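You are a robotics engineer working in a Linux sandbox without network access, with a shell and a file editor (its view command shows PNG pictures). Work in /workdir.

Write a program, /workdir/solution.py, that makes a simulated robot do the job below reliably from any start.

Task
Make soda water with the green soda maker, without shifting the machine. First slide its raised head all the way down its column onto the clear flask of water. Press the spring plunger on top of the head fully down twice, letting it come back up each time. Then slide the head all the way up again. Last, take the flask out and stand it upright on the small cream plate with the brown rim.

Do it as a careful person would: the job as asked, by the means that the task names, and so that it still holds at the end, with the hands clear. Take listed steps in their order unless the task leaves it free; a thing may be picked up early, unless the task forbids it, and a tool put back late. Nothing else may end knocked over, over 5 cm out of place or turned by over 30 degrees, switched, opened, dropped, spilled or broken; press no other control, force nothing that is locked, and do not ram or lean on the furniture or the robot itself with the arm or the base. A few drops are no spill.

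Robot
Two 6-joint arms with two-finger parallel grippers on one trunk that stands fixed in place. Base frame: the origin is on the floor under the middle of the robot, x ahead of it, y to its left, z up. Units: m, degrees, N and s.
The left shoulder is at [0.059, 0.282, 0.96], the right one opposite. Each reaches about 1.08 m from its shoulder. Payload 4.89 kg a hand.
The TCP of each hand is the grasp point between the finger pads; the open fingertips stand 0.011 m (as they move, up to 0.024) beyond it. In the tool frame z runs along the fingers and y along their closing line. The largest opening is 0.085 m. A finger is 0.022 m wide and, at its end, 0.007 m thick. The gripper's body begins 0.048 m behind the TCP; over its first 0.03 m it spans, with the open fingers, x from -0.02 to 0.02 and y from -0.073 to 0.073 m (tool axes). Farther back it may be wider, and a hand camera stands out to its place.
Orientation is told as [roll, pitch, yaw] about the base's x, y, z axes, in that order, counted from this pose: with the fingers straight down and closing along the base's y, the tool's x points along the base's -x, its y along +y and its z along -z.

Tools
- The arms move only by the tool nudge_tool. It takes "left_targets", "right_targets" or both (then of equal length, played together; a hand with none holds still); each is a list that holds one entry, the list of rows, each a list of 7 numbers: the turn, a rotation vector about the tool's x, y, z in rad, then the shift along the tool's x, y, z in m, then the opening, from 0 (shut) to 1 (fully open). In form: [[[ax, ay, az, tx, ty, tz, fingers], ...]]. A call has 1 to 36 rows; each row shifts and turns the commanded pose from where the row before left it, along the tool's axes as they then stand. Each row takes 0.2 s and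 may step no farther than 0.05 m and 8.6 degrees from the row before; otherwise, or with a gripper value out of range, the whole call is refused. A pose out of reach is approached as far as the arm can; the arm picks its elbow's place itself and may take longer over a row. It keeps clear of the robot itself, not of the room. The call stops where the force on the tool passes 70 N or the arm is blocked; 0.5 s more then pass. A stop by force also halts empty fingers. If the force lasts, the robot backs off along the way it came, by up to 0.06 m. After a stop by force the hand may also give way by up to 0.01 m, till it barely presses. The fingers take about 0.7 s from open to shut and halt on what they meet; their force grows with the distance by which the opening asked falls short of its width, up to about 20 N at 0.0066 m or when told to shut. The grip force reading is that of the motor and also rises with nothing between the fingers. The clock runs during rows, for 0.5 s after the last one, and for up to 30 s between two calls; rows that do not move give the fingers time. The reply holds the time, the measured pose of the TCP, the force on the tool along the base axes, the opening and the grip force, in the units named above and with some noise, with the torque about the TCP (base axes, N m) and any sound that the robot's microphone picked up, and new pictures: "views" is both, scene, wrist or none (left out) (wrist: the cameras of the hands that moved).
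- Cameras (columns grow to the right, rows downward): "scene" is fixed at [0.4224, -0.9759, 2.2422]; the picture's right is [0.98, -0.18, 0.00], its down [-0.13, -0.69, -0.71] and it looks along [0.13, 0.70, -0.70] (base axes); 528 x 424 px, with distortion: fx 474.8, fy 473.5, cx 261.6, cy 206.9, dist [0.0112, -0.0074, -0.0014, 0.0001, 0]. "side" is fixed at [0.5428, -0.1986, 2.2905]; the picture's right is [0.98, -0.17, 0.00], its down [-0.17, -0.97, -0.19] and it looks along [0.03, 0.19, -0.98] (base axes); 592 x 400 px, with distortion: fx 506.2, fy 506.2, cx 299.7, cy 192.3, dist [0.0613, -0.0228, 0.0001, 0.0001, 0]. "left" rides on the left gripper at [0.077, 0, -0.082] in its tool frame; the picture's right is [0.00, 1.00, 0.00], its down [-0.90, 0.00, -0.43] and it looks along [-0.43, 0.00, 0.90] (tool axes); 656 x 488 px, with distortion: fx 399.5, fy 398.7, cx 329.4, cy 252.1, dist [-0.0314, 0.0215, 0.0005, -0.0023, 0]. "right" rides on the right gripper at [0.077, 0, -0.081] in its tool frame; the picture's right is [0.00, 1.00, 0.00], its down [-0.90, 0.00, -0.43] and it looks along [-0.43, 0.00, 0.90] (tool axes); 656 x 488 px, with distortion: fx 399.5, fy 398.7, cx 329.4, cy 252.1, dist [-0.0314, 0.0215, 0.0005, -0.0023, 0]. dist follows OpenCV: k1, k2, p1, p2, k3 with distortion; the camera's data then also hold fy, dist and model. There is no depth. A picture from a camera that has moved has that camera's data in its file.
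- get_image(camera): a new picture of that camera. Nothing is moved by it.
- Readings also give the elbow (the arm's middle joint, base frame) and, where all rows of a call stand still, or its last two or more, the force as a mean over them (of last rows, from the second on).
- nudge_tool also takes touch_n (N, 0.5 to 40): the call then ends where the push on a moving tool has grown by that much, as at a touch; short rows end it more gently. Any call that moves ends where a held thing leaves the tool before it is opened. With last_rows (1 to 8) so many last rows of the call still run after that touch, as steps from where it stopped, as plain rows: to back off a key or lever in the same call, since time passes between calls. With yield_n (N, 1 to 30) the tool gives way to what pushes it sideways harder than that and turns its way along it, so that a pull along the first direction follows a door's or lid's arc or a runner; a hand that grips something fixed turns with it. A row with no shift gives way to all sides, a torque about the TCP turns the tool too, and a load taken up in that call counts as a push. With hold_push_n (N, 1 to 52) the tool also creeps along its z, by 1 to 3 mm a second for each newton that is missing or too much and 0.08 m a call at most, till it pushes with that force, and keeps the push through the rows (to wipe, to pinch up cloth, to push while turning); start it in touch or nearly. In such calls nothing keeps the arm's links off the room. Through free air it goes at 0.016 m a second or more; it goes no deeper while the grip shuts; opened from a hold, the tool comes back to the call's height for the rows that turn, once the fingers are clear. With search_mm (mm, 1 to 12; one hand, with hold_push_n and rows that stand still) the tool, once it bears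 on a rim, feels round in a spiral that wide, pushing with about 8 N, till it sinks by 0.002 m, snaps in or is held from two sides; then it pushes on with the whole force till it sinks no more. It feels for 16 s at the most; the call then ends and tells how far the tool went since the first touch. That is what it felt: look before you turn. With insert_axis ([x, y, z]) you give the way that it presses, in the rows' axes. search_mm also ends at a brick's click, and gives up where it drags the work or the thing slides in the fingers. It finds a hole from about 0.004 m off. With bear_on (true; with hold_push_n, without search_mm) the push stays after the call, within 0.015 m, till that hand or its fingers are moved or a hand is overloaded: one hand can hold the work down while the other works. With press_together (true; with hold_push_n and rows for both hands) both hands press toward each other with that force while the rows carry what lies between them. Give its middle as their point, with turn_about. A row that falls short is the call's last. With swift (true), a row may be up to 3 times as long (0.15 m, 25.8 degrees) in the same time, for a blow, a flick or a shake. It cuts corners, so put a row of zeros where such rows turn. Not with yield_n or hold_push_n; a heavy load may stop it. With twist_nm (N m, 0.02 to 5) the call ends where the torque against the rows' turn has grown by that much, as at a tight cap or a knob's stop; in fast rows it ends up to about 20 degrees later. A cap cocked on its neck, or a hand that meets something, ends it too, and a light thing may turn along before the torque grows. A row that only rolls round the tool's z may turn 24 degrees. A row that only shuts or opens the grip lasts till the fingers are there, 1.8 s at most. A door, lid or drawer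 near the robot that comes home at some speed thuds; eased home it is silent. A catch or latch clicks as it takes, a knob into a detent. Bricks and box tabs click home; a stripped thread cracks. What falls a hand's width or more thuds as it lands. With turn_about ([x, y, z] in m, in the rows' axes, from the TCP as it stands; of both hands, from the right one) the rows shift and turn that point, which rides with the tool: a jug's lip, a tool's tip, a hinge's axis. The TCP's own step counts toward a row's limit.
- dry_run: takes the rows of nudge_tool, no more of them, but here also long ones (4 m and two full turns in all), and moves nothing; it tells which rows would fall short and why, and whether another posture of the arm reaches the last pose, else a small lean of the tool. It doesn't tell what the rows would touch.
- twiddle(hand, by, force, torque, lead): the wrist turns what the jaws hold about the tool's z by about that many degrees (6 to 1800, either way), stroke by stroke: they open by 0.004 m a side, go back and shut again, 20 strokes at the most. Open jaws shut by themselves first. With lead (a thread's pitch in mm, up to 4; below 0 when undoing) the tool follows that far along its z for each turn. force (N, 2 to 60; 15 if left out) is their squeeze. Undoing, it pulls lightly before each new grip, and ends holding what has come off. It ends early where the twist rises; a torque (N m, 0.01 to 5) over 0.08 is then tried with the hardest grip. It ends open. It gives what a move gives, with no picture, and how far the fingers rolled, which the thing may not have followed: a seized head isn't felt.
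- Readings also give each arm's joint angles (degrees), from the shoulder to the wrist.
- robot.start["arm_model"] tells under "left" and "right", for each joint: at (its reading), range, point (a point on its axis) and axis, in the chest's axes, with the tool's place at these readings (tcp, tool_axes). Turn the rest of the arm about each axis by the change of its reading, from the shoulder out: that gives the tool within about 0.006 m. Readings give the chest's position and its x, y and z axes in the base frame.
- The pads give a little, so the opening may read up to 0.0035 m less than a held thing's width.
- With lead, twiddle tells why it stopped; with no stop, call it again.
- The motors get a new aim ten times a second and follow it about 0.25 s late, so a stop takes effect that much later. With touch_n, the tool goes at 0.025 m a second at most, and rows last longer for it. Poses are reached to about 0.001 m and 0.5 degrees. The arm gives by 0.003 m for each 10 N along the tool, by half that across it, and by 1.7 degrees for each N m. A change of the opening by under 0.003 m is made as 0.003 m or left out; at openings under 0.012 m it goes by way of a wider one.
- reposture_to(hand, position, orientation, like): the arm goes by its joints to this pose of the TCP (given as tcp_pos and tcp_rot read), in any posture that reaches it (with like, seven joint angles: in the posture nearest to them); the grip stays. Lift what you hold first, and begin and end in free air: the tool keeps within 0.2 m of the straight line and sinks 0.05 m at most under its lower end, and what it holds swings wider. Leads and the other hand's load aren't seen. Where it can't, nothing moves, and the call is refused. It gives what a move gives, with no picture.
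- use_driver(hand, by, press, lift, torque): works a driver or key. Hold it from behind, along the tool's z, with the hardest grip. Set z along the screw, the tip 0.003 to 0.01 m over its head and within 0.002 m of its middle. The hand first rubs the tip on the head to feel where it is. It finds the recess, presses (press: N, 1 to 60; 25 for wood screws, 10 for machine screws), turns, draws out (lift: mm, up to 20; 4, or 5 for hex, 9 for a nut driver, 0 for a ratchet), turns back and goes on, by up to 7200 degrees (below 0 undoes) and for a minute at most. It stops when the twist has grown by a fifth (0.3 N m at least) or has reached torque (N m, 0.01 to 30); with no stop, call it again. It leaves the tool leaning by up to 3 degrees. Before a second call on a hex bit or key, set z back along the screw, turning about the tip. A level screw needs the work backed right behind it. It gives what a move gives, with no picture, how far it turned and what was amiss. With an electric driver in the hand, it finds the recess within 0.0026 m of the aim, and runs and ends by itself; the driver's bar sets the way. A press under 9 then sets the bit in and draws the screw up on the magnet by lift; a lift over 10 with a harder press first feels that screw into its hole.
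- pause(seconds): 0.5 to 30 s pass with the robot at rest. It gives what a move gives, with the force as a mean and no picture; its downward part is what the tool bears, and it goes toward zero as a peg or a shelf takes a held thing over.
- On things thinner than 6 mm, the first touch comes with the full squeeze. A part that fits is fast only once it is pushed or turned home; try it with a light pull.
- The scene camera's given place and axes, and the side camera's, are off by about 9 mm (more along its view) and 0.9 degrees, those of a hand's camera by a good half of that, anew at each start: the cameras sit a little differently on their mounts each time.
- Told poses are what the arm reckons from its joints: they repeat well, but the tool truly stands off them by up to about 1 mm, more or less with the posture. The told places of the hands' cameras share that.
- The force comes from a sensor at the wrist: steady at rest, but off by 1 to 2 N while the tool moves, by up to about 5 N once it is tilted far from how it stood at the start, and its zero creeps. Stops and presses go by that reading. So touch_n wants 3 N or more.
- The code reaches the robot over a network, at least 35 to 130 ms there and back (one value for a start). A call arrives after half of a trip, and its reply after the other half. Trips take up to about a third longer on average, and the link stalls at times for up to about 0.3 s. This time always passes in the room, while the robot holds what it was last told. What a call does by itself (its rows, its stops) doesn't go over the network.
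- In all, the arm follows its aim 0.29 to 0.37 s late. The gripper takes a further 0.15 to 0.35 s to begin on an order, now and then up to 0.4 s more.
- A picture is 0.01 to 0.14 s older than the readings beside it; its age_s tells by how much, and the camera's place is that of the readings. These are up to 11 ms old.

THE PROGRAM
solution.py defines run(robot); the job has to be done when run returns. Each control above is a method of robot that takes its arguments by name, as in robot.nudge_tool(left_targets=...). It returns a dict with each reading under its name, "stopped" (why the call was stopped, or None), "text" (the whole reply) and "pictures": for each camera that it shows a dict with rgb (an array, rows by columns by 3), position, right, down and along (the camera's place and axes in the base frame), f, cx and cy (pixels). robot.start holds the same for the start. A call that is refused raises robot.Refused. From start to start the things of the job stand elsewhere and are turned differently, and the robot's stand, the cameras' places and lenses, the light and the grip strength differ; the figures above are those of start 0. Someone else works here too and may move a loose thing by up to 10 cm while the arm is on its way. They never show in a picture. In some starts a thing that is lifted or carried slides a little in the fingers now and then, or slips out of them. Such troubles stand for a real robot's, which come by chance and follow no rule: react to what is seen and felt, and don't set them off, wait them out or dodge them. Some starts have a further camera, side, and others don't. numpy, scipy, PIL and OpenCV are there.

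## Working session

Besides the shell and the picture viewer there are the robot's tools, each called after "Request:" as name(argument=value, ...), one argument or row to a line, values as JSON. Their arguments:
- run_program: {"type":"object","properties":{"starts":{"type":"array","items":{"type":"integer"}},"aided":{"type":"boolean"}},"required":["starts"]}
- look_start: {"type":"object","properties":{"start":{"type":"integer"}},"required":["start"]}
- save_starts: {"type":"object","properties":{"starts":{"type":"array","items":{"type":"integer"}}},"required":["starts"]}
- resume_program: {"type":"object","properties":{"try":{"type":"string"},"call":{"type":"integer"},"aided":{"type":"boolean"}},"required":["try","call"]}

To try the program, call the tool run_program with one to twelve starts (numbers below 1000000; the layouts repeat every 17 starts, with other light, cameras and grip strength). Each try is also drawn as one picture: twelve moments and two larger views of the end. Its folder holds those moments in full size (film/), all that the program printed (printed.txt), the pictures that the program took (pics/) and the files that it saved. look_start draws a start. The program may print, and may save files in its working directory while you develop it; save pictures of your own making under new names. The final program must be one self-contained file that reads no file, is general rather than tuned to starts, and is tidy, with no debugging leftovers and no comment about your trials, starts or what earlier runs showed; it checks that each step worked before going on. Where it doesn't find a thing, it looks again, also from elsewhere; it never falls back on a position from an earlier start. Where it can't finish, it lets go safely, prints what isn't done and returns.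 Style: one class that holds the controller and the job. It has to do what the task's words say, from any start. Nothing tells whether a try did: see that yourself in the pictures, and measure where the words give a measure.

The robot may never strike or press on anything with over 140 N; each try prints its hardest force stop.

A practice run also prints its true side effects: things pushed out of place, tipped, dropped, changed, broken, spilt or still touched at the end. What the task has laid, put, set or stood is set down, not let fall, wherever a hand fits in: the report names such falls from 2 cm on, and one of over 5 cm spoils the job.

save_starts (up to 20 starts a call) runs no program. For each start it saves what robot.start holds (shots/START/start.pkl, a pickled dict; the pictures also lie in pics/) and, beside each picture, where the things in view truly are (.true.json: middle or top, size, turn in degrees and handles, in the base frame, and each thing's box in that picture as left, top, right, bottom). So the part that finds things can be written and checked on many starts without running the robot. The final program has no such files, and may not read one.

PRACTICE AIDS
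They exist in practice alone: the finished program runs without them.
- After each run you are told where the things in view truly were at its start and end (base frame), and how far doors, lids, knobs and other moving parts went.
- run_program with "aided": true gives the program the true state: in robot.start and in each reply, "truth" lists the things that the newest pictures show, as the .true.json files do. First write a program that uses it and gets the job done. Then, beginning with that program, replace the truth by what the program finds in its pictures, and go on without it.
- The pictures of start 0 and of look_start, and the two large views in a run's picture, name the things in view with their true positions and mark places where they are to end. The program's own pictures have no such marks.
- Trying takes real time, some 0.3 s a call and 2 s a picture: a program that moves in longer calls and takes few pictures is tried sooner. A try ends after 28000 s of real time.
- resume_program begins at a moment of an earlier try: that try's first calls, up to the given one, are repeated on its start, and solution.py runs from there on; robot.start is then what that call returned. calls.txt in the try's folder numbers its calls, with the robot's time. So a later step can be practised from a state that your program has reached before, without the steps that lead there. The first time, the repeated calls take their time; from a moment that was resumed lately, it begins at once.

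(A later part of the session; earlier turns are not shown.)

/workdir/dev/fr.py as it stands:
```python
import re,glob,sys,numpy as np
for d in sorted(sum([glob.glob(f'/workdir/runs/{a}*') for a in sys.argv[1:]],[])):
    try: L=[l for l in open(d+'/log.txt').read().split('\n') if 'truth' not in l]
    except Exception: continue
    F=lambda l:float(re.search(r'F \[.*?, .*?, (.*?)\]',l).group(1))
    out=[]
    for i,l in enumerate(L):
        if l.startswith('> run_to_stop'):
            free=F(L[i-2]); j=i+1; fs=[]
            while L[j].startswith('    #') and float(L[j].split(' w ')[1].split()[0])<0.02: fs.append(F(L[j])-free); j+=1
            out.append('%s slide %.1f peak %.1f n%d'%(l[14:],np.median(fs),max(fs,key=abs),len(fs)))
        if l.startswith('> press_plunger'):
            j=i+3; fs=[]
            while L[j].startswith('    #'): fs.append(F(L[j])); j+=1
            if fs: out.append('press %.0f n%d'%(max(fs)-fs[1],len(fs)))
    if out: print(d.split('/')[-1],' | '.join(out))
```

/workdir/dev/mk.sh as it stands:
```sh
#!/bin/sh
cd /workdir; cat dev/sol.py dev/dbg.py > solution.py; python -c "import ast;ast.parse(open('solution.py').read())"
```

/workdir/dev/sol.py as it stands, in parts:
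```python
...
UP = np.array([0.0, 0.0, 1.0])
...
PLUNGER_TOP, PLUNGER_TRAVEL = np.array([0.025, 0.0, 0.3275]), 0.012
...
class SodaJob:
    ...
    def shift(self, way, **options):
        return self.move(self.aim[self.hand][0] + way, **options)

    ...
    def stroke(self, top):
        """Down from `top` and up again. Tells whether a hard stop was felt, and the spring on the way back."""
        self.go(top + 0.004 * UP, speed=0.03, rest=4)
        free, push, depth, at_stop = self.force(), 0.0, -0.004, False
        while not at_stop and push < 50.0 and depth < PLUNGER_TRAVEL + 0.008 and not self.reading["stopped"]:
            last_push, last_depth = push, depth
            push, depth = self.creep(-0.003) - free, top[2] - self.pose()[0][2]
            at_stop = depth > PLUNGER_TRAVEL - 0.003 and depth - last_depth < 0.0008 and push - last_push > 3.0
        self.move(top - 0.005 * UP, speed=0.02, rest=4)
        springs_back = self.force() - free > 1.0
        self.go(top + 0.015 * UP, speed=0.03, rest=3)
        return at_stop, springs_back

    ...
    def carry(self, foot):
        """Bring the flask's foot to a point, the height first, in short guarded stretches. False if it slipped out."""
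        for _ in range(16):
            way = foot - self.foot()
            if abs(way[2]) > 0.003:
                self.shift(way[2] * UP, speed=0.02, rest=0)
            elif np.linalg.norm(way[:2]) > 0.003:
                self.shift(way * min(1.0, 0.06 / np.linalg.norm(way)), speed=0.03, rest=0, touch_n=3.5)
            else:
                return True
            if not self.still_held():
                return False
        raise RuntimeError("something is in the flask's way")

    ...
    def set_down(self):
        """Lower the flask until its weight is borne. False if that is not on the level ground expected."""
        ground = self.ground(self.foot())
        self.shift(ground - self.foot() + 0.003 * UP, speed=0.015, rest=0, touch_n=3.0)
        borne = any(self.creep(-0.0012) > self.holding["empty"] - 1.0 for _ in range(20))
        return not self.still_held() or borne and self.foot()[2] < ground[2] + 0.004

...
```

```bash
cd /workdir && python dev/fr.py 013; for k in 3 4 5; do echo "== $k"; sed -n '/^> carry/,/^> let_go/p' runs/013_start$k/log.txt | sed -e "s/(' head'[^)]*), //" -e 's/score (\([0-9.]*\).*/s \1/' | awk '/truth/{printf " %s", substr($0,13); next} /grip_height/{printf " | %.4f %s", $3, $5; next} /^> carry/{next} {printf "\n%s", substr($0,1,88)}' | cut -c1-210 | sed -n 4,16p; done
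```

```text
013_start2 [-1] slide 2.5 peak 8.6 n14 | press 18 n13 | press 18 n13 | [1] slide -8.6 peak -12.8 n17
013_start3 [-1] slide 2.6 peak 7.5 n14 | press 17 n13 | press 16 n13 | [1] slide -8.2 peak -12.8 n15
013_start4 [-1] slide 2.8 peak 9.9 n14 | press 18 n13 | press 18 n13 | [1] slide -9.0 peak -14.1 n16
013_start5 [-1] slide 2.5 peak 7.6 n15 | press 14 n13 | press 20 n14 | [1] slide -8.4 peak -12.9 n15
013_start6 [-1] slide 2.3 peak 7.6 n15 | press 15 n13 | press 15 n13 | [1] slide -8.9 peak -13.3 n16
== 3
    #86 r t=199.6 [0.6654, -0.0481, 1.0646] F [-3.7, 5.0, -3.1] w 0.0737  [('flask', [0.667, -0.048, 1.038], 0), ('plate', [0.641, -0.194, 0.922], 0)] | 0.1225 0.5
    #87 r t=201.2 [0.6646, -0.0635, 1.0648] F [-3.7, 5.5, -2.9] w 0.0737  [('flask', [0.667, -0.064, 1.038], 0), ('plate', [0.641, -0.194, 0.922], 0)] | 0.1225 0.51
    #88 r t=202.9 [0.6647, -0.0637, 1.0653] F [-3.4, 5.1, 1.1] w 0.0832 
    #89 r t=205.2 [0.6646, -0.0644, 1.0655] F [-3.7, 3.8, 3.6] w 0.0737  [('flask', [0.668, -0.065, 1.023], 0), ('plate', [0.641, -0.194, 0.922], 0)] | 0.1385 0.47
    #90 r t=206.9 [0.6643, -0.0646, 1.0806] F [-3.5, 4.9, -3.5] w 0.0737  [('flask', [0.668, -0.065, 1.038], 0), ('plate', [0.641, -0.194, 0.922], 0)] | 0.1390 0.45
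    #91 r t=210.6 [0.6515, -0.1222, 1.0809] F [-4.1, 5.3, -3.0] w 0.0737  [('flask', [0.655, -0.122, 1.038], 0), ('plate', [0.641, -0.194, 0.922], 0)] | 0.1390 0.43
    #92 r t=214.4 [0.6374, -0.181, 1.0803] F [-3.6, 6.0, -3.0] w 0.0737  [('flask', [0.641, -0.181, 1.038], 0), ('plate', [0.641, -0.194, 0.922], 0)] | 0.1390 0.45
    #93 r t=215.9 [0.6349, -0.1927, 1.0812] F [-3.7, 5.2, -2.9] w 0.0737  [('flask', [0.639, -0.193, 1.039], 0), ('plate', [0.641, -0.194, 0.922], 0)] | 0.1395 0.41
> plate_moved [] [('flask', [0.639, -0.193, 1.039], 0), ('plate', [0.641, -0.194, 0.922], 0)]
  = find_plate left [ 0.6429 -0.1949  0.9089] score 0.45  0.1s
> set_down []
    #94 r t=218.8 [0.6355, -0.1931, 1.0544] F [-3.9, 5.2, -2.7] w 0.0737 
    #95 r t=220.5 [0.6355, -0.193, 1.0537] F [-3.5, 5.3, -2.8] w 0.0737 
== 4
    #87 r t=191.5 [0.6656, -0.0986, 1.0646] F [3.3, 0.1, -10.9] w 0.0736  [('flask', [0.667, -0.098, 1.039], 0), ('plate', [0.68, -0.268, 0.922], 0)] | 0.1205 0.41
    #88 r t=195.0 [0.6685, -0.1585, 1.0645] F [3.1, 0.4, -11.2] w 0.0736  [('flask', [0.669, -0.158, 1.039], 0), ('plate', [0.68, -0.268, 0.922], 0)] | 0.1200 0.38
    #89 r t=197.3 [0.6698, -0.1924, 1.064] F [2.8, 0.8, -10.8] w 0.0736  [('flask', [0.671, -0.192, 1.039], 0), ('plate', [0.68, -0.268, 0.922], 0)] | 0.1200 0.35
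    #90 r t=199.1 [0.6698, -0.1924, 1.064] F [3.1, 0.7, -6.3] w 0.0825 
    #91 r t=201.1 [0.6696, -0.1924, 1.064] F [3.2, 0.6, -6.6] w 0.0744  [('flask', [0.672, -0.191, 1.02], 2), ('plate', [0.68, -0.264, 0.934], 13)] | 0.1400 0.3
    #92 r t=203.1 [0.67, -0.1921, 1.084] F [3.6, 0.5, -11.0] w 0.0744  [('flask', [0.673, -0.191, 1.04], 2), ('plate', [0.68, -0.268, 0.922], 0)] | 0.1405 0.3
    #93 r t=206.6 [0.6736, -0.2519, 1.0845] F [3.5, 0.7, -11.5] w 0.0744  [('flask', [0.676, -0.251, 1.04], 2), ('plate', [0.68, -0.268, 0.922], 0)] | 0.1405 0.34
    #94 r t=208.1 [0.6756, -0.2668, 1.0835] F [3.4, 0.7, -11.3] w 0.0744  [('flask', [0.678, -0.265, 1.039], 2), ('plate', [0.68, -0.268, 0.922], 0)] | 0.1405 0.35
> plate_moved [] [('flask', [0.678, -0.265, 1.039], 2), ('plate', [0.68, -0.268, 0.922], 0)]
  = find_plate left [ 0.687  -0.2786  0.9086] score 0.389  0.1s
> set_down []
    #95 r t=210.9 [0.6753, -0.2672, 1.0581] F [3.4, 0.4, -10.8] w 0.0744 
    #96 r t=212.6 [0.6752, -0.2674, 1.057] F [3.5, 0.6, -10.8] w 0.0744 
== 5
    #88 r t=205.0 [0.7171, -0.0497, 1.0658] F [-1.0, 3.7, -6.4] w 0.0739  [('flask', [0.718, -0.049, 1.038], 0), ('plate', [0.743, -0.234, 0.922], 0)] | 0.1235 0.5
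    #89 r t=208.8 [0.7233, -0.1089, 1.0656] F [-0.5, 4.2, -6.0] w 0.0739  [('flask', [0.724, -0.109, 1.039], 0), ('plate', [0.743, -0.234, 0.922], 0)] | 0.1230 0.53
    #90 r t=211.0 [0.7272, -0.1341, 1.0665] F [-1.3, 3.8, -5.7] w 0.0739  [('flask', [0.728, -0.134, 1.039], 0), ('plate', [0.743, -0.234, 0.922], 0)] | 0.1235 0.47
    #91 r t=213.1 [0.727, -0.1339, 1.0667] F [-1.3, 4.5, -0.7] w 0.0827 
    #92 r t=215.2 [0.7267, -0.1333, 1.0661] F [-1.4, 4.9, 0.4] w 0.0735  [('flask', [0.72, -0.133, 1.014], 3), ('plate', [0.739, -0.226, 0.942], 24)] | 0.1505 0.28
    #93 r t=217.6 [0.7274, -0.134, 1.0934] F [-1.0, 3.5, -6.2] w 0.0735  [('flask', [0.721, -0.134, 1.041], 3), ('plate', [0.741, -0.235, 0.922], 0)] | 0.1495 0.23
    #94 r t=221.2 [0.7338, -0.1937, 1.0932] F [-0.7, 4.0, -5.9] w 0.0735  [('flask', [0.727, -0.193, 1.041], 3), ('plate', [0.741, -0.235, 0.922], 0)] | 0.1535 0.2
    #95 r t=224.0 [0.7385, -0.233, 1.0961] F [-1.3, 3.7, -5.8] w 0.0735  [('flask', [0.732, -0.233, 1.044], 3), ('plate', [0.741, -0.235, 0.922], 0)] | 0.1535 0.24
> plate_moved [] [('flask', [0.732, -0.233, 1.044], 3), ('plate', [0.741, -0.235, 0.922], 0)]
  = find_plate left [ 0.7426 -0.2452  0.9097] score 0.404  0.1s
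> set_down []
    #96 r t=226.9 [0.7386, -0.2329, 1.0702] F [-0.5, 3.0, -5.2] w 0.0735 
    #97 r t=228.7 [0.7386, -0.233, 1.0691] F [-0.6, 3.7, -5.0] w 0.0735 
```

```bash
cd /workdir && python - <<'EOF'
s=open('dev/sol.py').read()
def rep(a,b,n=1):
    global s
    assert s.count(a)==n,(a,s.count(a))
    s=s.replace(a,b)
rep("depth > PLUNGER_TRAVEL - 0.003 and","depth > PLUNGER_TRAVEL - 0.005 and")
rep("""            if abs(way[2]) > 0.003:
                self.shift(way[2] * UP, speed=0.02, rest=0)
""","""            if way[2] > 0.003:
                self.shift(way[2] * UP, speed=0.02, rest=0)
            elif way[2] < -0.003:
                self.shift(way[2] * UP, speed=0.02, rest=0, touch_n=3.5)
""")
rep("- 1.0 for _ in range(20))","- 1.0 for _ in range(60))")
open('dev/sol.py','w').write(s)
EOF
dev/mk.sh
```

```text
(no output)
```

Request:
run_program(
  starts=[100,101,102,103,104,105,106,107,108,109,110,111],
)

```text
start 100: the program ran to its end; ended at 235 s after 138 calls; force stops 0; side effects: none; picture: runs/014_start100/film.png
truly, at the start (base frame, m): soda maker head middle [0.812, -0.04, 1.336], slid to 0.1584 (shut 0.0, open 0.16); soda maker plunger middle [0.793, -0.04, 1.39], slid to -0.0 (shut 0.0, open 0.012); soda flask middle [0.768, -0.04, 1.023], turned 0.0 degrees; side plate middle [0.744, -0.321, 0.922], turned -114.0 degrees; mug middle [0.784, 0.362, 0.958], turned 40.0 degrees; espresso beaker middle [0.77, 0.17, 0.953], turned 0.0 degrees
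truly, at the end (base frame, m): soda maker head middle [0.812, -0.04, 1.337], slid to 0.1599 (shut 0.0, open 0.16); soda maker plunger middle [0.793, -0.04, 1.391], slid to -0.0 (shut 0.0, open 0.012); soda flask middle [0.742, -0.321, 1.01], turned 0.0 degrees; side plate middle [0.744, -0.321, 0.922], turned -114.0 degrees; espresso beaker middle [0.77, 0.17, 0.953], turned 0.0 degrees; mug middle [0.784, 0.362, 0.958], turned 40.0 degrees; soda maker middle [0.823, -0.04, 1.125], turned -90.0 degrees
truly, parts that move: soda maker head slides from 0 (shut) to 160 (open) mm: 158.4 at the start, -0 to 160 on the way, 159.9 at the end; soda maker plunger slides from 0 (shut) to 12 (open) mm: -0 at the start, -0 to 12 on the way, -0 at the end; paper straw drawer slides from 0 (shut) to 160 (open) mm: 0 at the start, 0 to 0 on the way, 0 at the end; coffee filter drawer slides from 0 (shut) to 160 (open) mm: 0 at the start, 0 to 0 on the way, 0 at the end; descaler drawer slides from 0 (shut) to 160 (open) mm: 0 at the start, 0 to 0 on the way, 0 at the end; kettle switch turns from 0 (shut) to 14 (open) degrees: 0 at the start, 0 to 0 on the way, 0 at the end; kettle lid turns from 0 (shut) to 82 (open) degrees: -0 at the start, -0 to -0 on the way, -0 at the end; frother button slides from 0 (shut) to 3 (open) mm: -0 at the start, -0 to -0 on the way, -0 at the end
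The soda water is made and stands on the plate.

start 101: the program ran to its end; ended at 250 s after 139 calls; force stops 0; side effects: none; picture: runs/014_start101/film.png
truly, at the start (base frame, m): soda maker head middle [0.762, 0.01, 1.336], slid to 0.1584 (shut 0.0, open 0.16); soda maker plunger middle [0.743, 0.01, 1.39], slid to -0.0 (shut 0.0, open 0.012); soda flask middle [0.718, 0.01, 1.023], turned 0.0 degrees; side plate middle [0.779, -0.253, 0.922], turned 98.0 degrees; espresso beaker middle [0.72, 0.22, 0.953], turned 0.0 degrees; mug middle [0.734, 0.412, 0.958], turned 40.0 degrees; water jug middle [0.73, -0.5, 0.982], turned 90.0 degrees
truly, at the end (base frame, m): soda maker head middle [0.762, 0.01, 1.337], slid to 0.1599 (shut 0.0, open 0.16); soda maker plunger middle [0.743, 0.01, 1.391], slid to -0.0 (shut 0.0, open 0.012); soda flask middle [0.777, -0.252, 1.01], turned -1.0 degrees; side plate middle [0.779, -0.253, 0.922], turned 98.0 degrees; espresso beaker middle [0.72, 0.22, 0.953], turned 0.0 degrees; mug middle [0.734, 0.412, 0.958], turned 40.0 degrees; soda maker middle [0.773, 0.01, 1.125], turned -90.0 degrees; coffee filter drawer middle [0.925, 0.213, 1.46], slid to 0.0 (shut 0.0, open 0.16)
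truly, parts that move: soda maker head slides from 0 (shut) to 160 (open) mm: 158.4 at the start, -0 to 160 on the way, 159.9 at the end; soda maker plunger slides from 0 (shut) to 12 (open) mm: -0 at the start, -0 to 12 on the way, -0 at the end; coffee filter drawer slides from 0 (shut) to 160 (open) mm: 0 at the start, 0 to 0 on the way, 0 at the end; paper straw drawer slides from 0 (shut) to 160 (open) mm: 0 at the start, 0 to 0 on the way, 0 at the end; descaler drawer slides from 0 (shut) to 160 (open) mm: 0 at the start, 0 to 0 on the way, 0 at the end; frother button slides from 0 (shut) to 3 (open) mm: -0 at the start, -0 to -0 on the way, -0 at the end; kettle switch turns from 0 (shut) to 14 (open) degrees: 0 at the start, 0 to 0 on the way, 0 at the end; kettle lid turns from 0 (shut) to 82 (open) degrees: -0 at the start, -0 to -0 on the way, -0 at the end
The soda water is made and stands on the plate.

start 102: the program ran to its end; ended at 239 s after 138 calls; force stops 0; side effects: none; picture: runs/014_start102/film.png
truly, at the start (base frame, m): soda maker head middle [0.762, 0.01, 1.336], slid to 0.1584 (shut 0.0, open 0.16); soda maker plunger middle [0.743, 0.01, 1.39], slid to -0.0 (shut 0.0, open 0.012); soda flask middle [0.718, 0.01, 1.023], turned 0.0 degrees; side plate middle [0.706, -0.23, 0.922], turned -146.0 degrees; espresso beaker middle [0.72, 0.22, 0.953], turned 0.0 degrees; mug middle [0.734, 0.412, 0.958], turned 40.0 degrees; water jug middle [0.73, -0.5, 0.982], turned 90.0 degrees
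truly, at the end (base frame, m): soda maker head middle [0.762, 0.01, 1.337], slid to 0.1599 (shut 0.0, open 0.16); soda maker plunger middle [0.743, 0.01, 1.391], slid to -0.0 (shut 0.0, open 0.012); soda flask middle [0.703, -0.228, 1.01], turned 0.0 degrees; side plate middle [0.706, -0.23, 0.922], turned -146.0 degrees; espresso beaker middle [0.72, 0.22, 0.953], turned 0.0 degrees; mug middle [0.734, 0.412, 0.958], turned 40.0 degrees; soda maker middle [0.773, 0.01, 1.125], turned -90.0 degrees
truly, parts that move: soda maker head slides from 0 (shut) to 160 (open) mm: 158.4 at the start, -0 to 160 on the way, 159.9 at the end; soda maker plunger slides from 0 (shut) to 12 (open) mm: -0 at the start, -0 to 12 on the way, -0 at the end; paper straw drawer slides from 0 (shut) to 160 (open) mm: 0 at the start, 0 to 0 on the way, 0 at the end; coffee filter drawer slides from 0 (shut) to 160 (open) mm: 0 at the start, 0 to 0 on the way, 0 at the end; descaler drawer slides from 0 (shut) to 160 (open) mm: 0 at the start, 0 to 0 on the way, 0 at the end; kettle switch turns from 0 (shut) to 14 (open) degrees: 0 at the start, 0 to 0 on the way, 0 at the end; kettle lid turns from 0 (shut) to 82 (open) degrees: -0 at the start, -0 to -0 on the way, -0 at the end; frother button slides from 0 (shut) to 3 (open) mm: -0 at the start, -0 to -0 on the way, -0 at the end
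The soda water is made and stands on the plate.

start 103: the program ran to its end; ended at 247 s after 139 calls; force stops 0; side effects: none; picture: runs/014_start103/film.png
truly, at the start (base frame, m): soda maker head middle [0.712, -0.04, 1.336], slid to 0.1584 (shut 0.0, open 0.16); soda maker plunger middle [0.693, -0.04, 1.39], slid to -0.0 (shut 0.0, open 0.012); soda flask middle [0.668, -0.04, 1.023], turned 0.0 degrees; side plate middle [0.697, -0.279, 0.922], turned -18.0 degrees; mug middle [0.684, 0.362, 0.958], turned 40.0 degrees; espresso beaker middle [0.67, 0.17, 0.953], turned 0.0 degrees; soda maker middle [0.723, -0.04, 1.125], turned -90.0 degrees; water jug middle [0.68, -0.55, 0.982], turned 90.0 degrees; kettle lid middle [0.911, 0.265, 1.125], turned to -0.0 degrees (shut 0.0, open 82.0); kettle switch middle [0.813, 0.213, 0.948], turned to 0.0 degrees (shut 0.0, open 14.0); descaler drawer middle [0.875, -0.363, 1.46], slid to 0.0 (shut 0.0, open 0.16); coffee filter drawer middle [0.875, 0.163, 1.46], slid to 0.0 (shut 0.0, open 0.16)
truly, at the end (base frame, m): soda maker head middle [0.712, -0.04, 1.337], slid to 0.1599 (shut 0.0, open 0.16); soda maker plunger middle [0.692, -0.04, 1.391], slid to -0.0 (shut 0.0, open 0.012); soda flask middle [0.696, -0.278, 1.01], turned 0.0 degrees; side plate middle [0.697, -0.279, 0.922], turned -18.0 degrees; soda maker middle [0.722, -0.04, 1.125], turned -90.0 degrees; espresso beaker middle [0.67, 0.17, 0.953], turned 0.0 degrees; mug middle [0.684, 0.362, 0.958], turned 40.0 degrees
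truly, parts that move: soda maker head slides from 0 (shut) to 160 (open) mm: 158.4 at the start, -0 to 160 on the way, 159.9 at the end; soda maker plunger slides from 0 (shut) to 12 (open) mm: -0 at the start, -0 to 12 on the way, -0 at the end; kettle lid turns from 0 (shut) to 82 (open) degrees: -0 at the start, -0 to -0 on the way, -0 at the end; kettle switch turns from 0 (shut) to 14 (open) degrees: 0 at the start, 0 to 0 on the way, 0 at the end; descaler drawer slides from 0 (shut) to 160 (open) mm: 0 at the start, 0 to 0 on the way, 0 at the end; coffee filter drawer slides from 0 (shut) to 160 (open) mm: 0 at the start, 0 to 0 on the way, 0 at the end; paper straw drawer slides from 0 (shut) to 160 (open) mm: 0 at the start, 0 to 0 on the way, 0 at the end; frother button slides from 0 (shut) to 3 (open) mm: -0 at the start, -0 to -0 on the way, -0 at the end
The soda water is made and stands on the plate.

start 104: the program ran to its end; ended at 231 s after 138 calls; force stops 0; side effects: none; picture: runs/014_start104/film.png
truly, at the start (base frame, m): soda maker head middle [0.712, 0.01, 1.336], slid to 0.1584 (shut 0.0, open 0.16); soda maker plunger middle [0.693, 0.01, 1.39], slid to -0.0 (shut 0.0, open 0.012); soda flask middle [0.668, 0.01, 1.023], turned 0.0 degrees; side plate middle [0.727, -0.258, 0.922], turned 37.0 degrees; espresso beaker middle [0.67, 0.22, 0.953], turned 0.0 degrees; mug middle [0.684, 0.412, 0.958], turned 40.0 degrees; water jug middle [0.68, -0.5, 0.982], turned 90.0 degrees; kettle switch middle [0.813, 0.263, 0.948], turned to 0.0 degrees (shut 0.0, open 14.0); kettle lid middle [0.911, 0.315, 1.125], turned to -0.0 degrees (shut 0.0, open 82.0); soda maker middle [0.723, 0.01, 1.125], turned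 -90.0 degrees; descaler drawer middle [0.875, -0.313, 1.46], slid to 0.0 (shut 0.0, open 0.16); coffee filter drawer middle [0.875, 0.213, 1.46], slid to 0.0 (shut 0.0, open 0.16)
truly, at the end (base frame, m): soda maker head middle [0.711, 0.01, 1.337], slid to 0.1599 (shut 0.0, open 0.16); soda maker plunger middle [0.692, 0.01, 1.391], slid to -0.0 (shut 0.0, open 0.012); soda flask middle [0.724, -0.258, 1.01], turned 0.0 degrees; side plate middle [0.727, -0.258, 0.922], turned 37.0 degrees; espresso beaker middle [0.67, 0.22, 0.953], turned 0.0 degrees; soda maker middle [0.722, 0.01, 1.125], turned -90.0 degrees; mug middle [0.684, 0.412, 0.958], turned 40.0 degrees
truly, parts that move: soda maker head slides from 0 (shut) to 160 (open) mm: 158.4 at the start, -0 to 160 on the way, 159.9 at the end; soda maker plunger slides from 0 (shut) to 12 (open) mm: -0 at the start, -0 to 12 on the way, -0 at the end; kettle switch turns from 0 (shut) to 14 (open) degrees: 0 at the start, 0 to 0 on the way, 0 at the end; kettle lid turns from 0 (shut) to 82 (open) degrees: -0 at the start, -0 to -0 on the way, -0 at the end; descaler drawer slides from 0 (shut) to 160 (open) mm: 0 at the start, 0 to 0 on the way, 0 at the end; coffee filter drawer slides from 0 (shut) to 160 (open) mm: 0 at the start, 0 to 0 on the way, 0 at the end; paper straw drawer slides from 0 (shut) to 160 (open) mm: 0 at the start, 0 to 0 on the way, 0 at the end; frother button slides from 0 (shut) to 3 (open) mm: -0 at the start, -0 to -0 on the way, -0 at the end
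The soda water is made and stands on the plate.

start 105: the program ran to its end; ended at 233 s after 139 calls; force stops 0; side effects: none; picture: runs/014_start105/film.png
truly, at the start (base frame, m): soda maker head middle [0.712, 0.01, 1.336], slid to 0.1584 (shut 0.0, open 0.16); soda maker plunger middle [0.693, 0.01, 1.39], slid to -0.0 (shut 0.0, open 0.012); soda flask middle [0.668, 0.01, 1.023], turned 0.0 degrees; side plate middle [0.641, -0.194, 0.922], turned 70.0 degrees; espresso beaker middle [0.67, 0.22, 0.953], turned 0.0 degrees; mug middle [0.684, 0.412, 0.958], turned 40.0 degrees; water jug middle [0.68, -0.5, 0.982], turned 90.0 degrees; kettle switch middle [0.813, 0.263, 0.948], turned to 0.0 degrees (shut 0.0, open 14.0); kettle lid middle [0.911, 0.315, 1.125], turned to -0.0 degrees (shut 0.0, open 82.0); soda maker middle [0.723, 0.01, 1.125], turned -90.0 degrees; descaler drawer middle [0.875, -0.313, 1.46], slid to 0.0 (shut 0.0, open 0.16); coffee filter drawer middle [0.875, 0.213, 1.46], slid to 0.0 (shut 0.0, open 0.16)
truly, at the end (base frame, m): soda maker head middle [0.712, 0.01, 1.337], slid to 0.1599 (shut 0.0, open 0.16); soda maker plunger middle [0.693, 0.01, 1.391], slid to -0.0 (shut 0.0, open 0.012); soda flask middle [0.64, -0.195, 1.01], turned 0.0 degrees; side plate middle [0.641, -0.194, 0.922], turned 70.0 degrees; soda maker middle [0.723, 0.01, 1.125], turned -90.0 degrees; espresso beaker middle [0.67, 0.22, 0.953], turned 0.0 degrees; mug middle [0.684, 0.412, 0.958], turned 40.0 degrees
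truly, parts that move: soda maker head slides from 0 (shut) to 160 (open) mm: 158.4 at the start, -0 to 160 on the way, 159.9 at the end; soda maker plunger slides from 0 (shut) to 12 (open) mm: -0 at the start, -0 to 12 on the way, -0 at the end; kettle switch turns from 0 (shut) to 14 (open) degrees: 0 at the start, 0 to 0 on the way, 0 at the end; kettle lid turns from 0 (shut) to 82 (open) degrees: -0 at the start, -0 to -0 on the way, -0 at the end; descaler drawer slides from 0 (shut) to 160 (open) mm: 0 at the start, 0 to 0 on the way, 0 at the end; coffee filter drawer slides from 0 (shut) to 160 (open) mm: 0 at the start, 0 to 0 on the way, 0 at the end; paper straw drawer slides from 0 (shut) to 160 (open) mm: 0 at the start, 0 to 0 on the way, 0 at the end; frother button slides from 0 (shut) to 3 (open) mm: -0 at the start, -0 to -0 on the way, -0 at the end
The soda water is made and stands on the plate.

start 106: the program ran to its end; ended at 233 s after 139 calls; force stops 0; side effects: none; picture: runs/014_start106/film.png
truly, at the start (base frame, m): soda maker head middle [0.712, -0.04, 1.336], slid to 0.1584 (shut 0.0, open 0.16); soda maker plunger middle [0.693, -0.04, 1.39], slid to -0.0 (shut 0.0, open 0.012); soda flask middle [0.668, -0.04, 1.023], turned 0.0 degrees; side plate middle [0.68, -0.268, 0.922], turned 150.0 degrees; mug middle [0.684, 0.362, 0.958], turned 40.0 degrees; espresso beaker middle [0.67, 0.17, 0.953], turned 0.0 degrees; soda maker middle [0.723, -0.04, 1.125], turned -90.0 degrees; water jug middle [0.68, -0.55, 0.982], turned 90.0 degrees; kettle lid middle [0.911, 0.265, 1.125], turned to -0.0 degrees (shut 0.0, open 82.0); kettle switch middle [0.813, 0.213, 0.948], turned to 0.0 degrees (shut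 0.0, open 14.0); descaler drawer middle [0.875, -0.363, 1.46], slid to 0.0 (shut 0.0, open 0.16); coffee filter drawer middle [0.875, 0.163, 1.46], slid to 0.0 (shut 0.0, open 0.16)
truly, at the end (base frame, m): soda maker head middle [0.712, -0.04, 1.337], slid to 0.1599 (shut 0.0, open 0.16); soda maker plunger middle [0.693, -0.04, 1.391], slid to -0.0 (shut 0.0, open 0.012); soda flask middle [0.677, -0.268, 1.01], turned 3.0 degrees; side plate middle [0.68, -0.268, 0.922], turned 150.0 degrees; espresso beaker middle [0.67, 0.17, 0.953], turned 0.0 degrees; mug middle [0.684, 0.362, 0.958], turned 40.0 degrees; soda maker middle [0.723, -0.04, 1.125], turned -90.0 degrees
truly, parts that move: soda maker head slides from 0 (shut) to 160 (open) mm: 158.4 at the start, -0 to 160 on the way, 159.9 at the end; soda maker plunger slides from 0 (shut) to 12 (open) mm: -0 at the start, -0 to 12 on the way, -0 at the end; kettle lid turns from 0 (shut) to 82 (open) degrees: -0 at the start, -0 to -0 on the way, -0 at the end; kettle switch turns from 0 (shut) to 14 (open) degrees: 0 at the start, 0 to 0 on the way, 0 at the end; descaler drawer slides from 0 (shut) to 160 (open) mm: 0 at the start, 0 to 0 on the way, 0 at the end; coffee filter drawer slides from 0 (shut) to 160 (open) mm: 0 at the start, 0 to 0 on the way, 0 at the end; paper straw drawer slides from 0 (shut) to 160 (open) mm: 0 at the start, 0 to 0 on the way, 0 at the end; frother button slides from 0 (shut) to 3 (open) mm: -0 at the start, -0 to -0 on the way, -0 at the end
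The soda water is made and stands on the plate.

start 107: the program ran to its end; ended at 242 s after 140 calls; force stops 0; side effects: none; picture: runs/014_start107/film.png
truly, at the start (base frame, m): soda maker head middle [0.762, 0.01, 1.336], slid to 0.1584 (shut 0.0, open 0.16); soda maker plunger middle [0.743, 0.01, 1.39], slid to -0.0 (shut 0.0, open 0.012); soda flask middle [0.718, 0.01, 1.023], turned 0.0 degrees; side plate middle [0.743, -0.234, 0.922], turned 164.0 degrees; espresso beaker middle [0.72, 0.22, 0.953], turned 0.0 degrees; mug middle [0.734, 0.412, 0.958], turned 40.0 degrees; water jug middle [0.73, -0.5, 0.982], turned 90.0 degrees
truly, at the end (base frame, m): soda maker head middle [0.762, 0.01, 1.337], slid to 0.1599 (shut 0.0, open 0.16); soda maker plunger middle [0.743, 0.01, 1.391], slid to -0.0 (shut 0.0, open 0.012); soda flask middle [0.742, -0.235, 1.01], turned 0.0 degrees; side plate middle [0.743, -0.234, 0.922], turned 164.0 degrees; espresso beaker middle [0.72, 0.22, 0.953], turned 0.0 degrees; mug middle [0.734, 0.412, 0.958], turned 40.0 degrees; soda maker middle [0.773, 0.01, 1.125], turned -90.0 degrees
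truly, parts that move: soda maker head slides from 0 (shut) to 160 (open) mm: 158.4 at the start, -0 to 160 on the way, 159.9 at the end; soda maker plunger slides from 0 (shut) to 12 (open) mm: -0 at the start, -0 to 12 on the way, -0 at the end; paper straw drawer slides from 0 (shut) to 160 (open) mm: 0 at the start, 0 to 0 on the way, 0 at the end; coffee filter drawer slides from 0 (shut) to 160 (open) mm: 0 at the start, 0 to 0 on the way, 0 at the end; descaler drawer slides from 0 (shut) to 160 (open) mm: 0 at the start, 0 to 0 on the way, 0 at the end; frother button slides from 0 (shut) to 3 (open) mm: -0 at the start, -0 to -0 on the way, -0 at the end; kettle switch turns from 0 (shut) to 14 (open) degrees: 0 at the start, 0 to 0 on the way, 0 at the end; kettle lid turns from 0 (shut) to 82 (open) degrees: -0 at the start, -0 to -0 on the way, -0 at the end
The soda water is made and stands on the plate.

start 108: the program ran to its end; ended at 234 s after 138 calls; force stops 0; side effects: none; picture: runs/014_start108/film.png
truly, at the start (base frame, m): soda maker head middle [0.762, 0.01, 1.336], slid to 0.1584 (shut 0.0, open 0.16); soda maker plunger middle [0.743, 0.01, 1.39], slid to -0.0 (shut 0.0, open 0.012); soda flask middle [0.718, 0.01, 1.023], turned 0.0 degrees; side plate middle [0.729, -0.192, 0.922], turned 180.0 degrees; espresso beaker middle [0.72, 0.22, 0.953], turned 0.0 degrees; mug middle [0.734, 0.412, 0.958], turned 40.0 degrees; water jug middle [0.73, -0.5, 0.982], turned 90.0 degrees
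truly, at the end (base frame, m): soda maker head middle [0.762, 0.01, 1.337], slid to 0.1599 (shut 0.0, open 0.16); soda maker plunger middle [0.743, 0.01, 1.391], slid to -0.0 (shut 0.0, open 0.012); soda flask middle [0.726, -0.191, 1.01], turned 0.0 degrees; side plate middle [0.729, -0.192, 0.922], turned 180.0 degrees; espresso beaker middle [0.72, 0.22, 0.953], turned 0.0 degrees; mug middle [0.734, 0.412, 0.958], turned 40.0 degrees; soda maker middle [0.773, 0.01, 1.125], turned -90.0 degrees
truly, parts that move: soda maker head slides from 0 (shut) to 160 (open) mm: 158.4 at the start, -0 to 160 on the way, 159.9 at the end; soda maker plunger slides from 0 (shut) to 12 (open) mm: -0 at the start, -0 to 12 on the way, -0 at the end; paper straw drawer slides from 0 (shut) to 160 (open) mm: 0 at the start, 0 to 0 on the way, 0 at the end; coffee filter drawer slides from 0 (shut) to 160 (open) mm: 0 at the start, 0 to 0 on the way, 0 at the end; descaler drawer slides from 0 (shut) to 160 (open) mm: 0 at the start, 0 to 0 on the way, 0 at the end; kettle switch turns from 0 (shut) to 14 (open) degrees: 0 at the start, 0 to 0 on the way, 0 at the end; kettle lid turns from 0 (shut) to 82 (open) degrees: -0 at the start, -0 to -0 on the way, -0 at the end; frother button slides from 0 (shut) to 3 (open) mm: -0 at the start, -0 to -0 on the way, -0 at the end
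The soda water is made and stands on the plate.

start 109: the program ran to its end; ended at 224 s after 137 calls; force stops 0; side effects: none; picture: runs/014_start109/film.png
truly, at the start (base frame, m): soda maker head middle [0.762, -0.04, 1.336], slid to 0.1584 (shut 0.0, open 0.16); soda maker plunger middle [0.743, -0.04, 1.39], slid to -0.0 (shut 0.0, open 0.012); soda flask middle [0.718, -0.04, 1.023], turned 0.0 degrees; side plate middle [0.726, -0.26, 0.922], turned -89.0 degrees; mug middle [0.734, 0.362, 0.958], turned 40.0 degrees; espresso beaker middle [0.72, 0.17, 0.953], turned 0.0 degrees; water jug middle [0.73, -0.55, 0.982], turned 90.0 degrees; soda maker middle [0.773, -0.04, 1.125], turned -90.0 degrees
truly, at the end (base frame, m): soda maker head middle [0.762, -0.04, 1.337], slid to 0.1599 (shut 0.0, open 0.16); soda maker plunger middle [0.743, -0.04, 1.391], slid to -0.0 (shut 0.0, open 0.012); soda flask middle [0.725, -0.259, 1.01], turned 0.0 degrees; side plate middle [0.726, -0.26, 0.922], turned -89.0 degrees; espresso beaker middle [0.72, 0.17, 0.953], turned 0.0 degrees; mug middle [0.734, 0.362, 0.958], turned 40.0 degrees; soda maker middle [0.773, -0.04, 1.125], turned -90.0 degrees
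truly, parts that move: soda maker head slides from 0 (shut) to 160 (open) mm: 158.4 at the start, -0 to 160 on the way, 159.9 at the end; soda maker plunger slides from 0 (shut) to 12 (open) mm: -0 at the start, -0 to 12 on the way, -0 at the end; paper straw drawer slides from 0 (shut) to 160 (open) mm: 0 at the start, 0 to 0 on the way, 0 at the end; coffee filter drawer slides from 0 (shut) to 160 (open) mm: 0 at the start, 0 to 0 on the way, 0 at the end; descaler drawer slides from 0 (shut) to 160 (open) mm: 0 at the start, 0 to 0 on the way, 0 at the end; kettle switch turns from 0 (shut) to 14 (open) degrees: 0 at the start, 0 to 0 on the way, 0 at the end; kettle lid turns from 0 (shut) to 82 (open) degrees: -0 at the start, -0 to -0 on the way, -0 at the end; frother button slides from 0 (shut) to 3 (open) mm: -0 at the start, -0 to -0 on the way, -0 at the end
The soda water is made and stands on the plate.

start 110: the program ran to its end; ended at 310 s after 196 calls; force stops 0; side effects: none; picture: runs/014_start110/film.png
truly, at the start (base frame, m): soda maker head middle [0.762, 0.01, 1.336], slid to 0.1584 (shut 0.0, open 0.16); soda maker plunger middle [0.743, 0.01, 1.39], slid to -0.0 (shut 0.0, open 0.012); soda flask middle [0.718, 0.01, 1.023], turned 0.0 degrees; side plate middle [0.744, -0.23, 0.922], turned 105.0 degrees; espresso beaker middle [0.72, 0.22, 0.953], turned 0.0 degrees; mug middle [0.734, 0.412, 0.958], turned 40.0 degrees; water jug middle [0.73, -0.5, 0.982], turned 90.0 degrees
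truly, at the end (base frame, m): soda maker head middle [0.762, 0.01, 1.337], slid to 0.1597 (shut 0.0, open 0.16); soda maker plunger middle [0.743, 0.01, 1.391], slid to -0.0 (shut 0.0, open 0.012); soda flask middle [0.74, -0.23, 1.01], turned -7.0 degrees; side plate middle [0.744, -0.23, 0.922], turned 105.0 degrees; espresso beaker middle [0.72, 0.22, 0.953], turned 0.0 degrees; mug middle [0.734, 0.412, 0.958], turned 40.0 degrees; soda maker middle [0.773, 0.01, 1.125], turned -90.0 degrees
truly, parts that move: soda maker head slides from 0 (shut) to 160 (open) mm: 158.4 at the start, -0 to 160 on the way, 159.7 at the end; soda maker plunger slides from 0 (shut) to 12 (open) mm: -0 at the start, -0 to 12 on the way, -0 at the end; paper straw drawer slides from 0 (shut) to 160 (open) mm: 0 at the start, 0 to 0 on the way, 0 at the end; coffee filter drawer slides from 0 (shut) to 160 (open) mm: 0 at the start, 0 to 0 on the way, 0 at the end; descaler drawer slides from 0 (shut) to 160 (open) mm: 0 at the start, 0 to 0 on the way, 0 at the end; kettle switch turns from 0 (shut) to 14 (open) degrees: 0 at the start, 0 to 0 on the way, 0 at the end; kettle lid turns from 0 (shut) to 82 (open) degrees: -0 at the start, -0 to -0 on the way, -0 at the end; frother button slides from 0 (shut) to 3 (open) mm: -0 at the start, -0 to -0 on the way, -0 at the end
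The soda water is made and stands on the plate.

start 111: the program ran to its end; ended at 246 s after 141 calls; force stops 0; side effects: none; picture: runs/014_start111/film.png
truly, at the start (base frame, m): soda maker head middle [0.762, 0.01, 1.336], slid to 0.1584 (shut 0.0, open 0.16); soda maker plunger middle [0.743, 0.01, 1.39], slid to -0.0 (shut 0.0, open 0.012); soda flask middle [0.718, 0.01, 1.023], turned 0.0 degrees; side plate middle [0.693, -0.247, 0.922], turned 110.0 degrees; espresso beaker middle [0.72, 0.22, 0.953], turned 0.0 degrees; mug middle [0.734, 0.412, 0.958], turned 40.0 degrees; water jug middle [0.73, -0.5, 0.982], turned 90.0 degrees
truly, at the end (base frame, m): soda maker head middle [0.761, 0.011, 1.337], slid to 0.1599 (shut 0.0, open 0.16); soda maker plunger middle [0.742, 0.011, 1.391], slid to -0.0 (shut 0.0, open 0.012); soda flask middle [0.69, -0.247, 1.01], turned -1.0 degrees; side plate middle [0.693, -0.247, 0.922], turned 110.0 degrees; espresso beaker middle [0.72, 0.22, 0.953], turned 0.0 degrees; mug middle [0.734, 0.412, 0.958], turned 40.0 degrees; soda maker middle [0.772, 0.011, 1.125], turned -90.0 degrees
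truly, parts that move: soda maker head slides from 0 (shut) to 160 (open) mm: 158.4 at the start, -0 to 160 on the way, 159.9 at the end; soda maker plunger slides from 0 (shut) to 12 (open) mm: -0 at the start, -0 to 12 on the way, -0 at the end; paper straw drawer slides from 0 (shut) to 160 (open) mm: 0 at the start, 0 to 0 on the way, 0 at the end; coffee filter drawer slides from 0 (shut) to 160 (open) mm: 0 at the start, 0 to 0 on the way, 0 at the end; descaler drawer slides from 0 (shut) to 160 (open) mm: 0 at the start, 0 to 0 on the way, 0 at the end; kettle switch turns from 0 (shut) to 14 (open) degrees: 0 at the start, 0 to 0 on the way, 0 at the end; kettle lid turns from 0 (shut) to 82 (open) degrees: -0 at the start, -0 to -0 on the way, -0 at the end; frother button slides from 0 (shut) to 3 (open) mm: -0 at the start, -0 to -0 on the way, -0 at the end
The soda water is made and stands on the plate.
```

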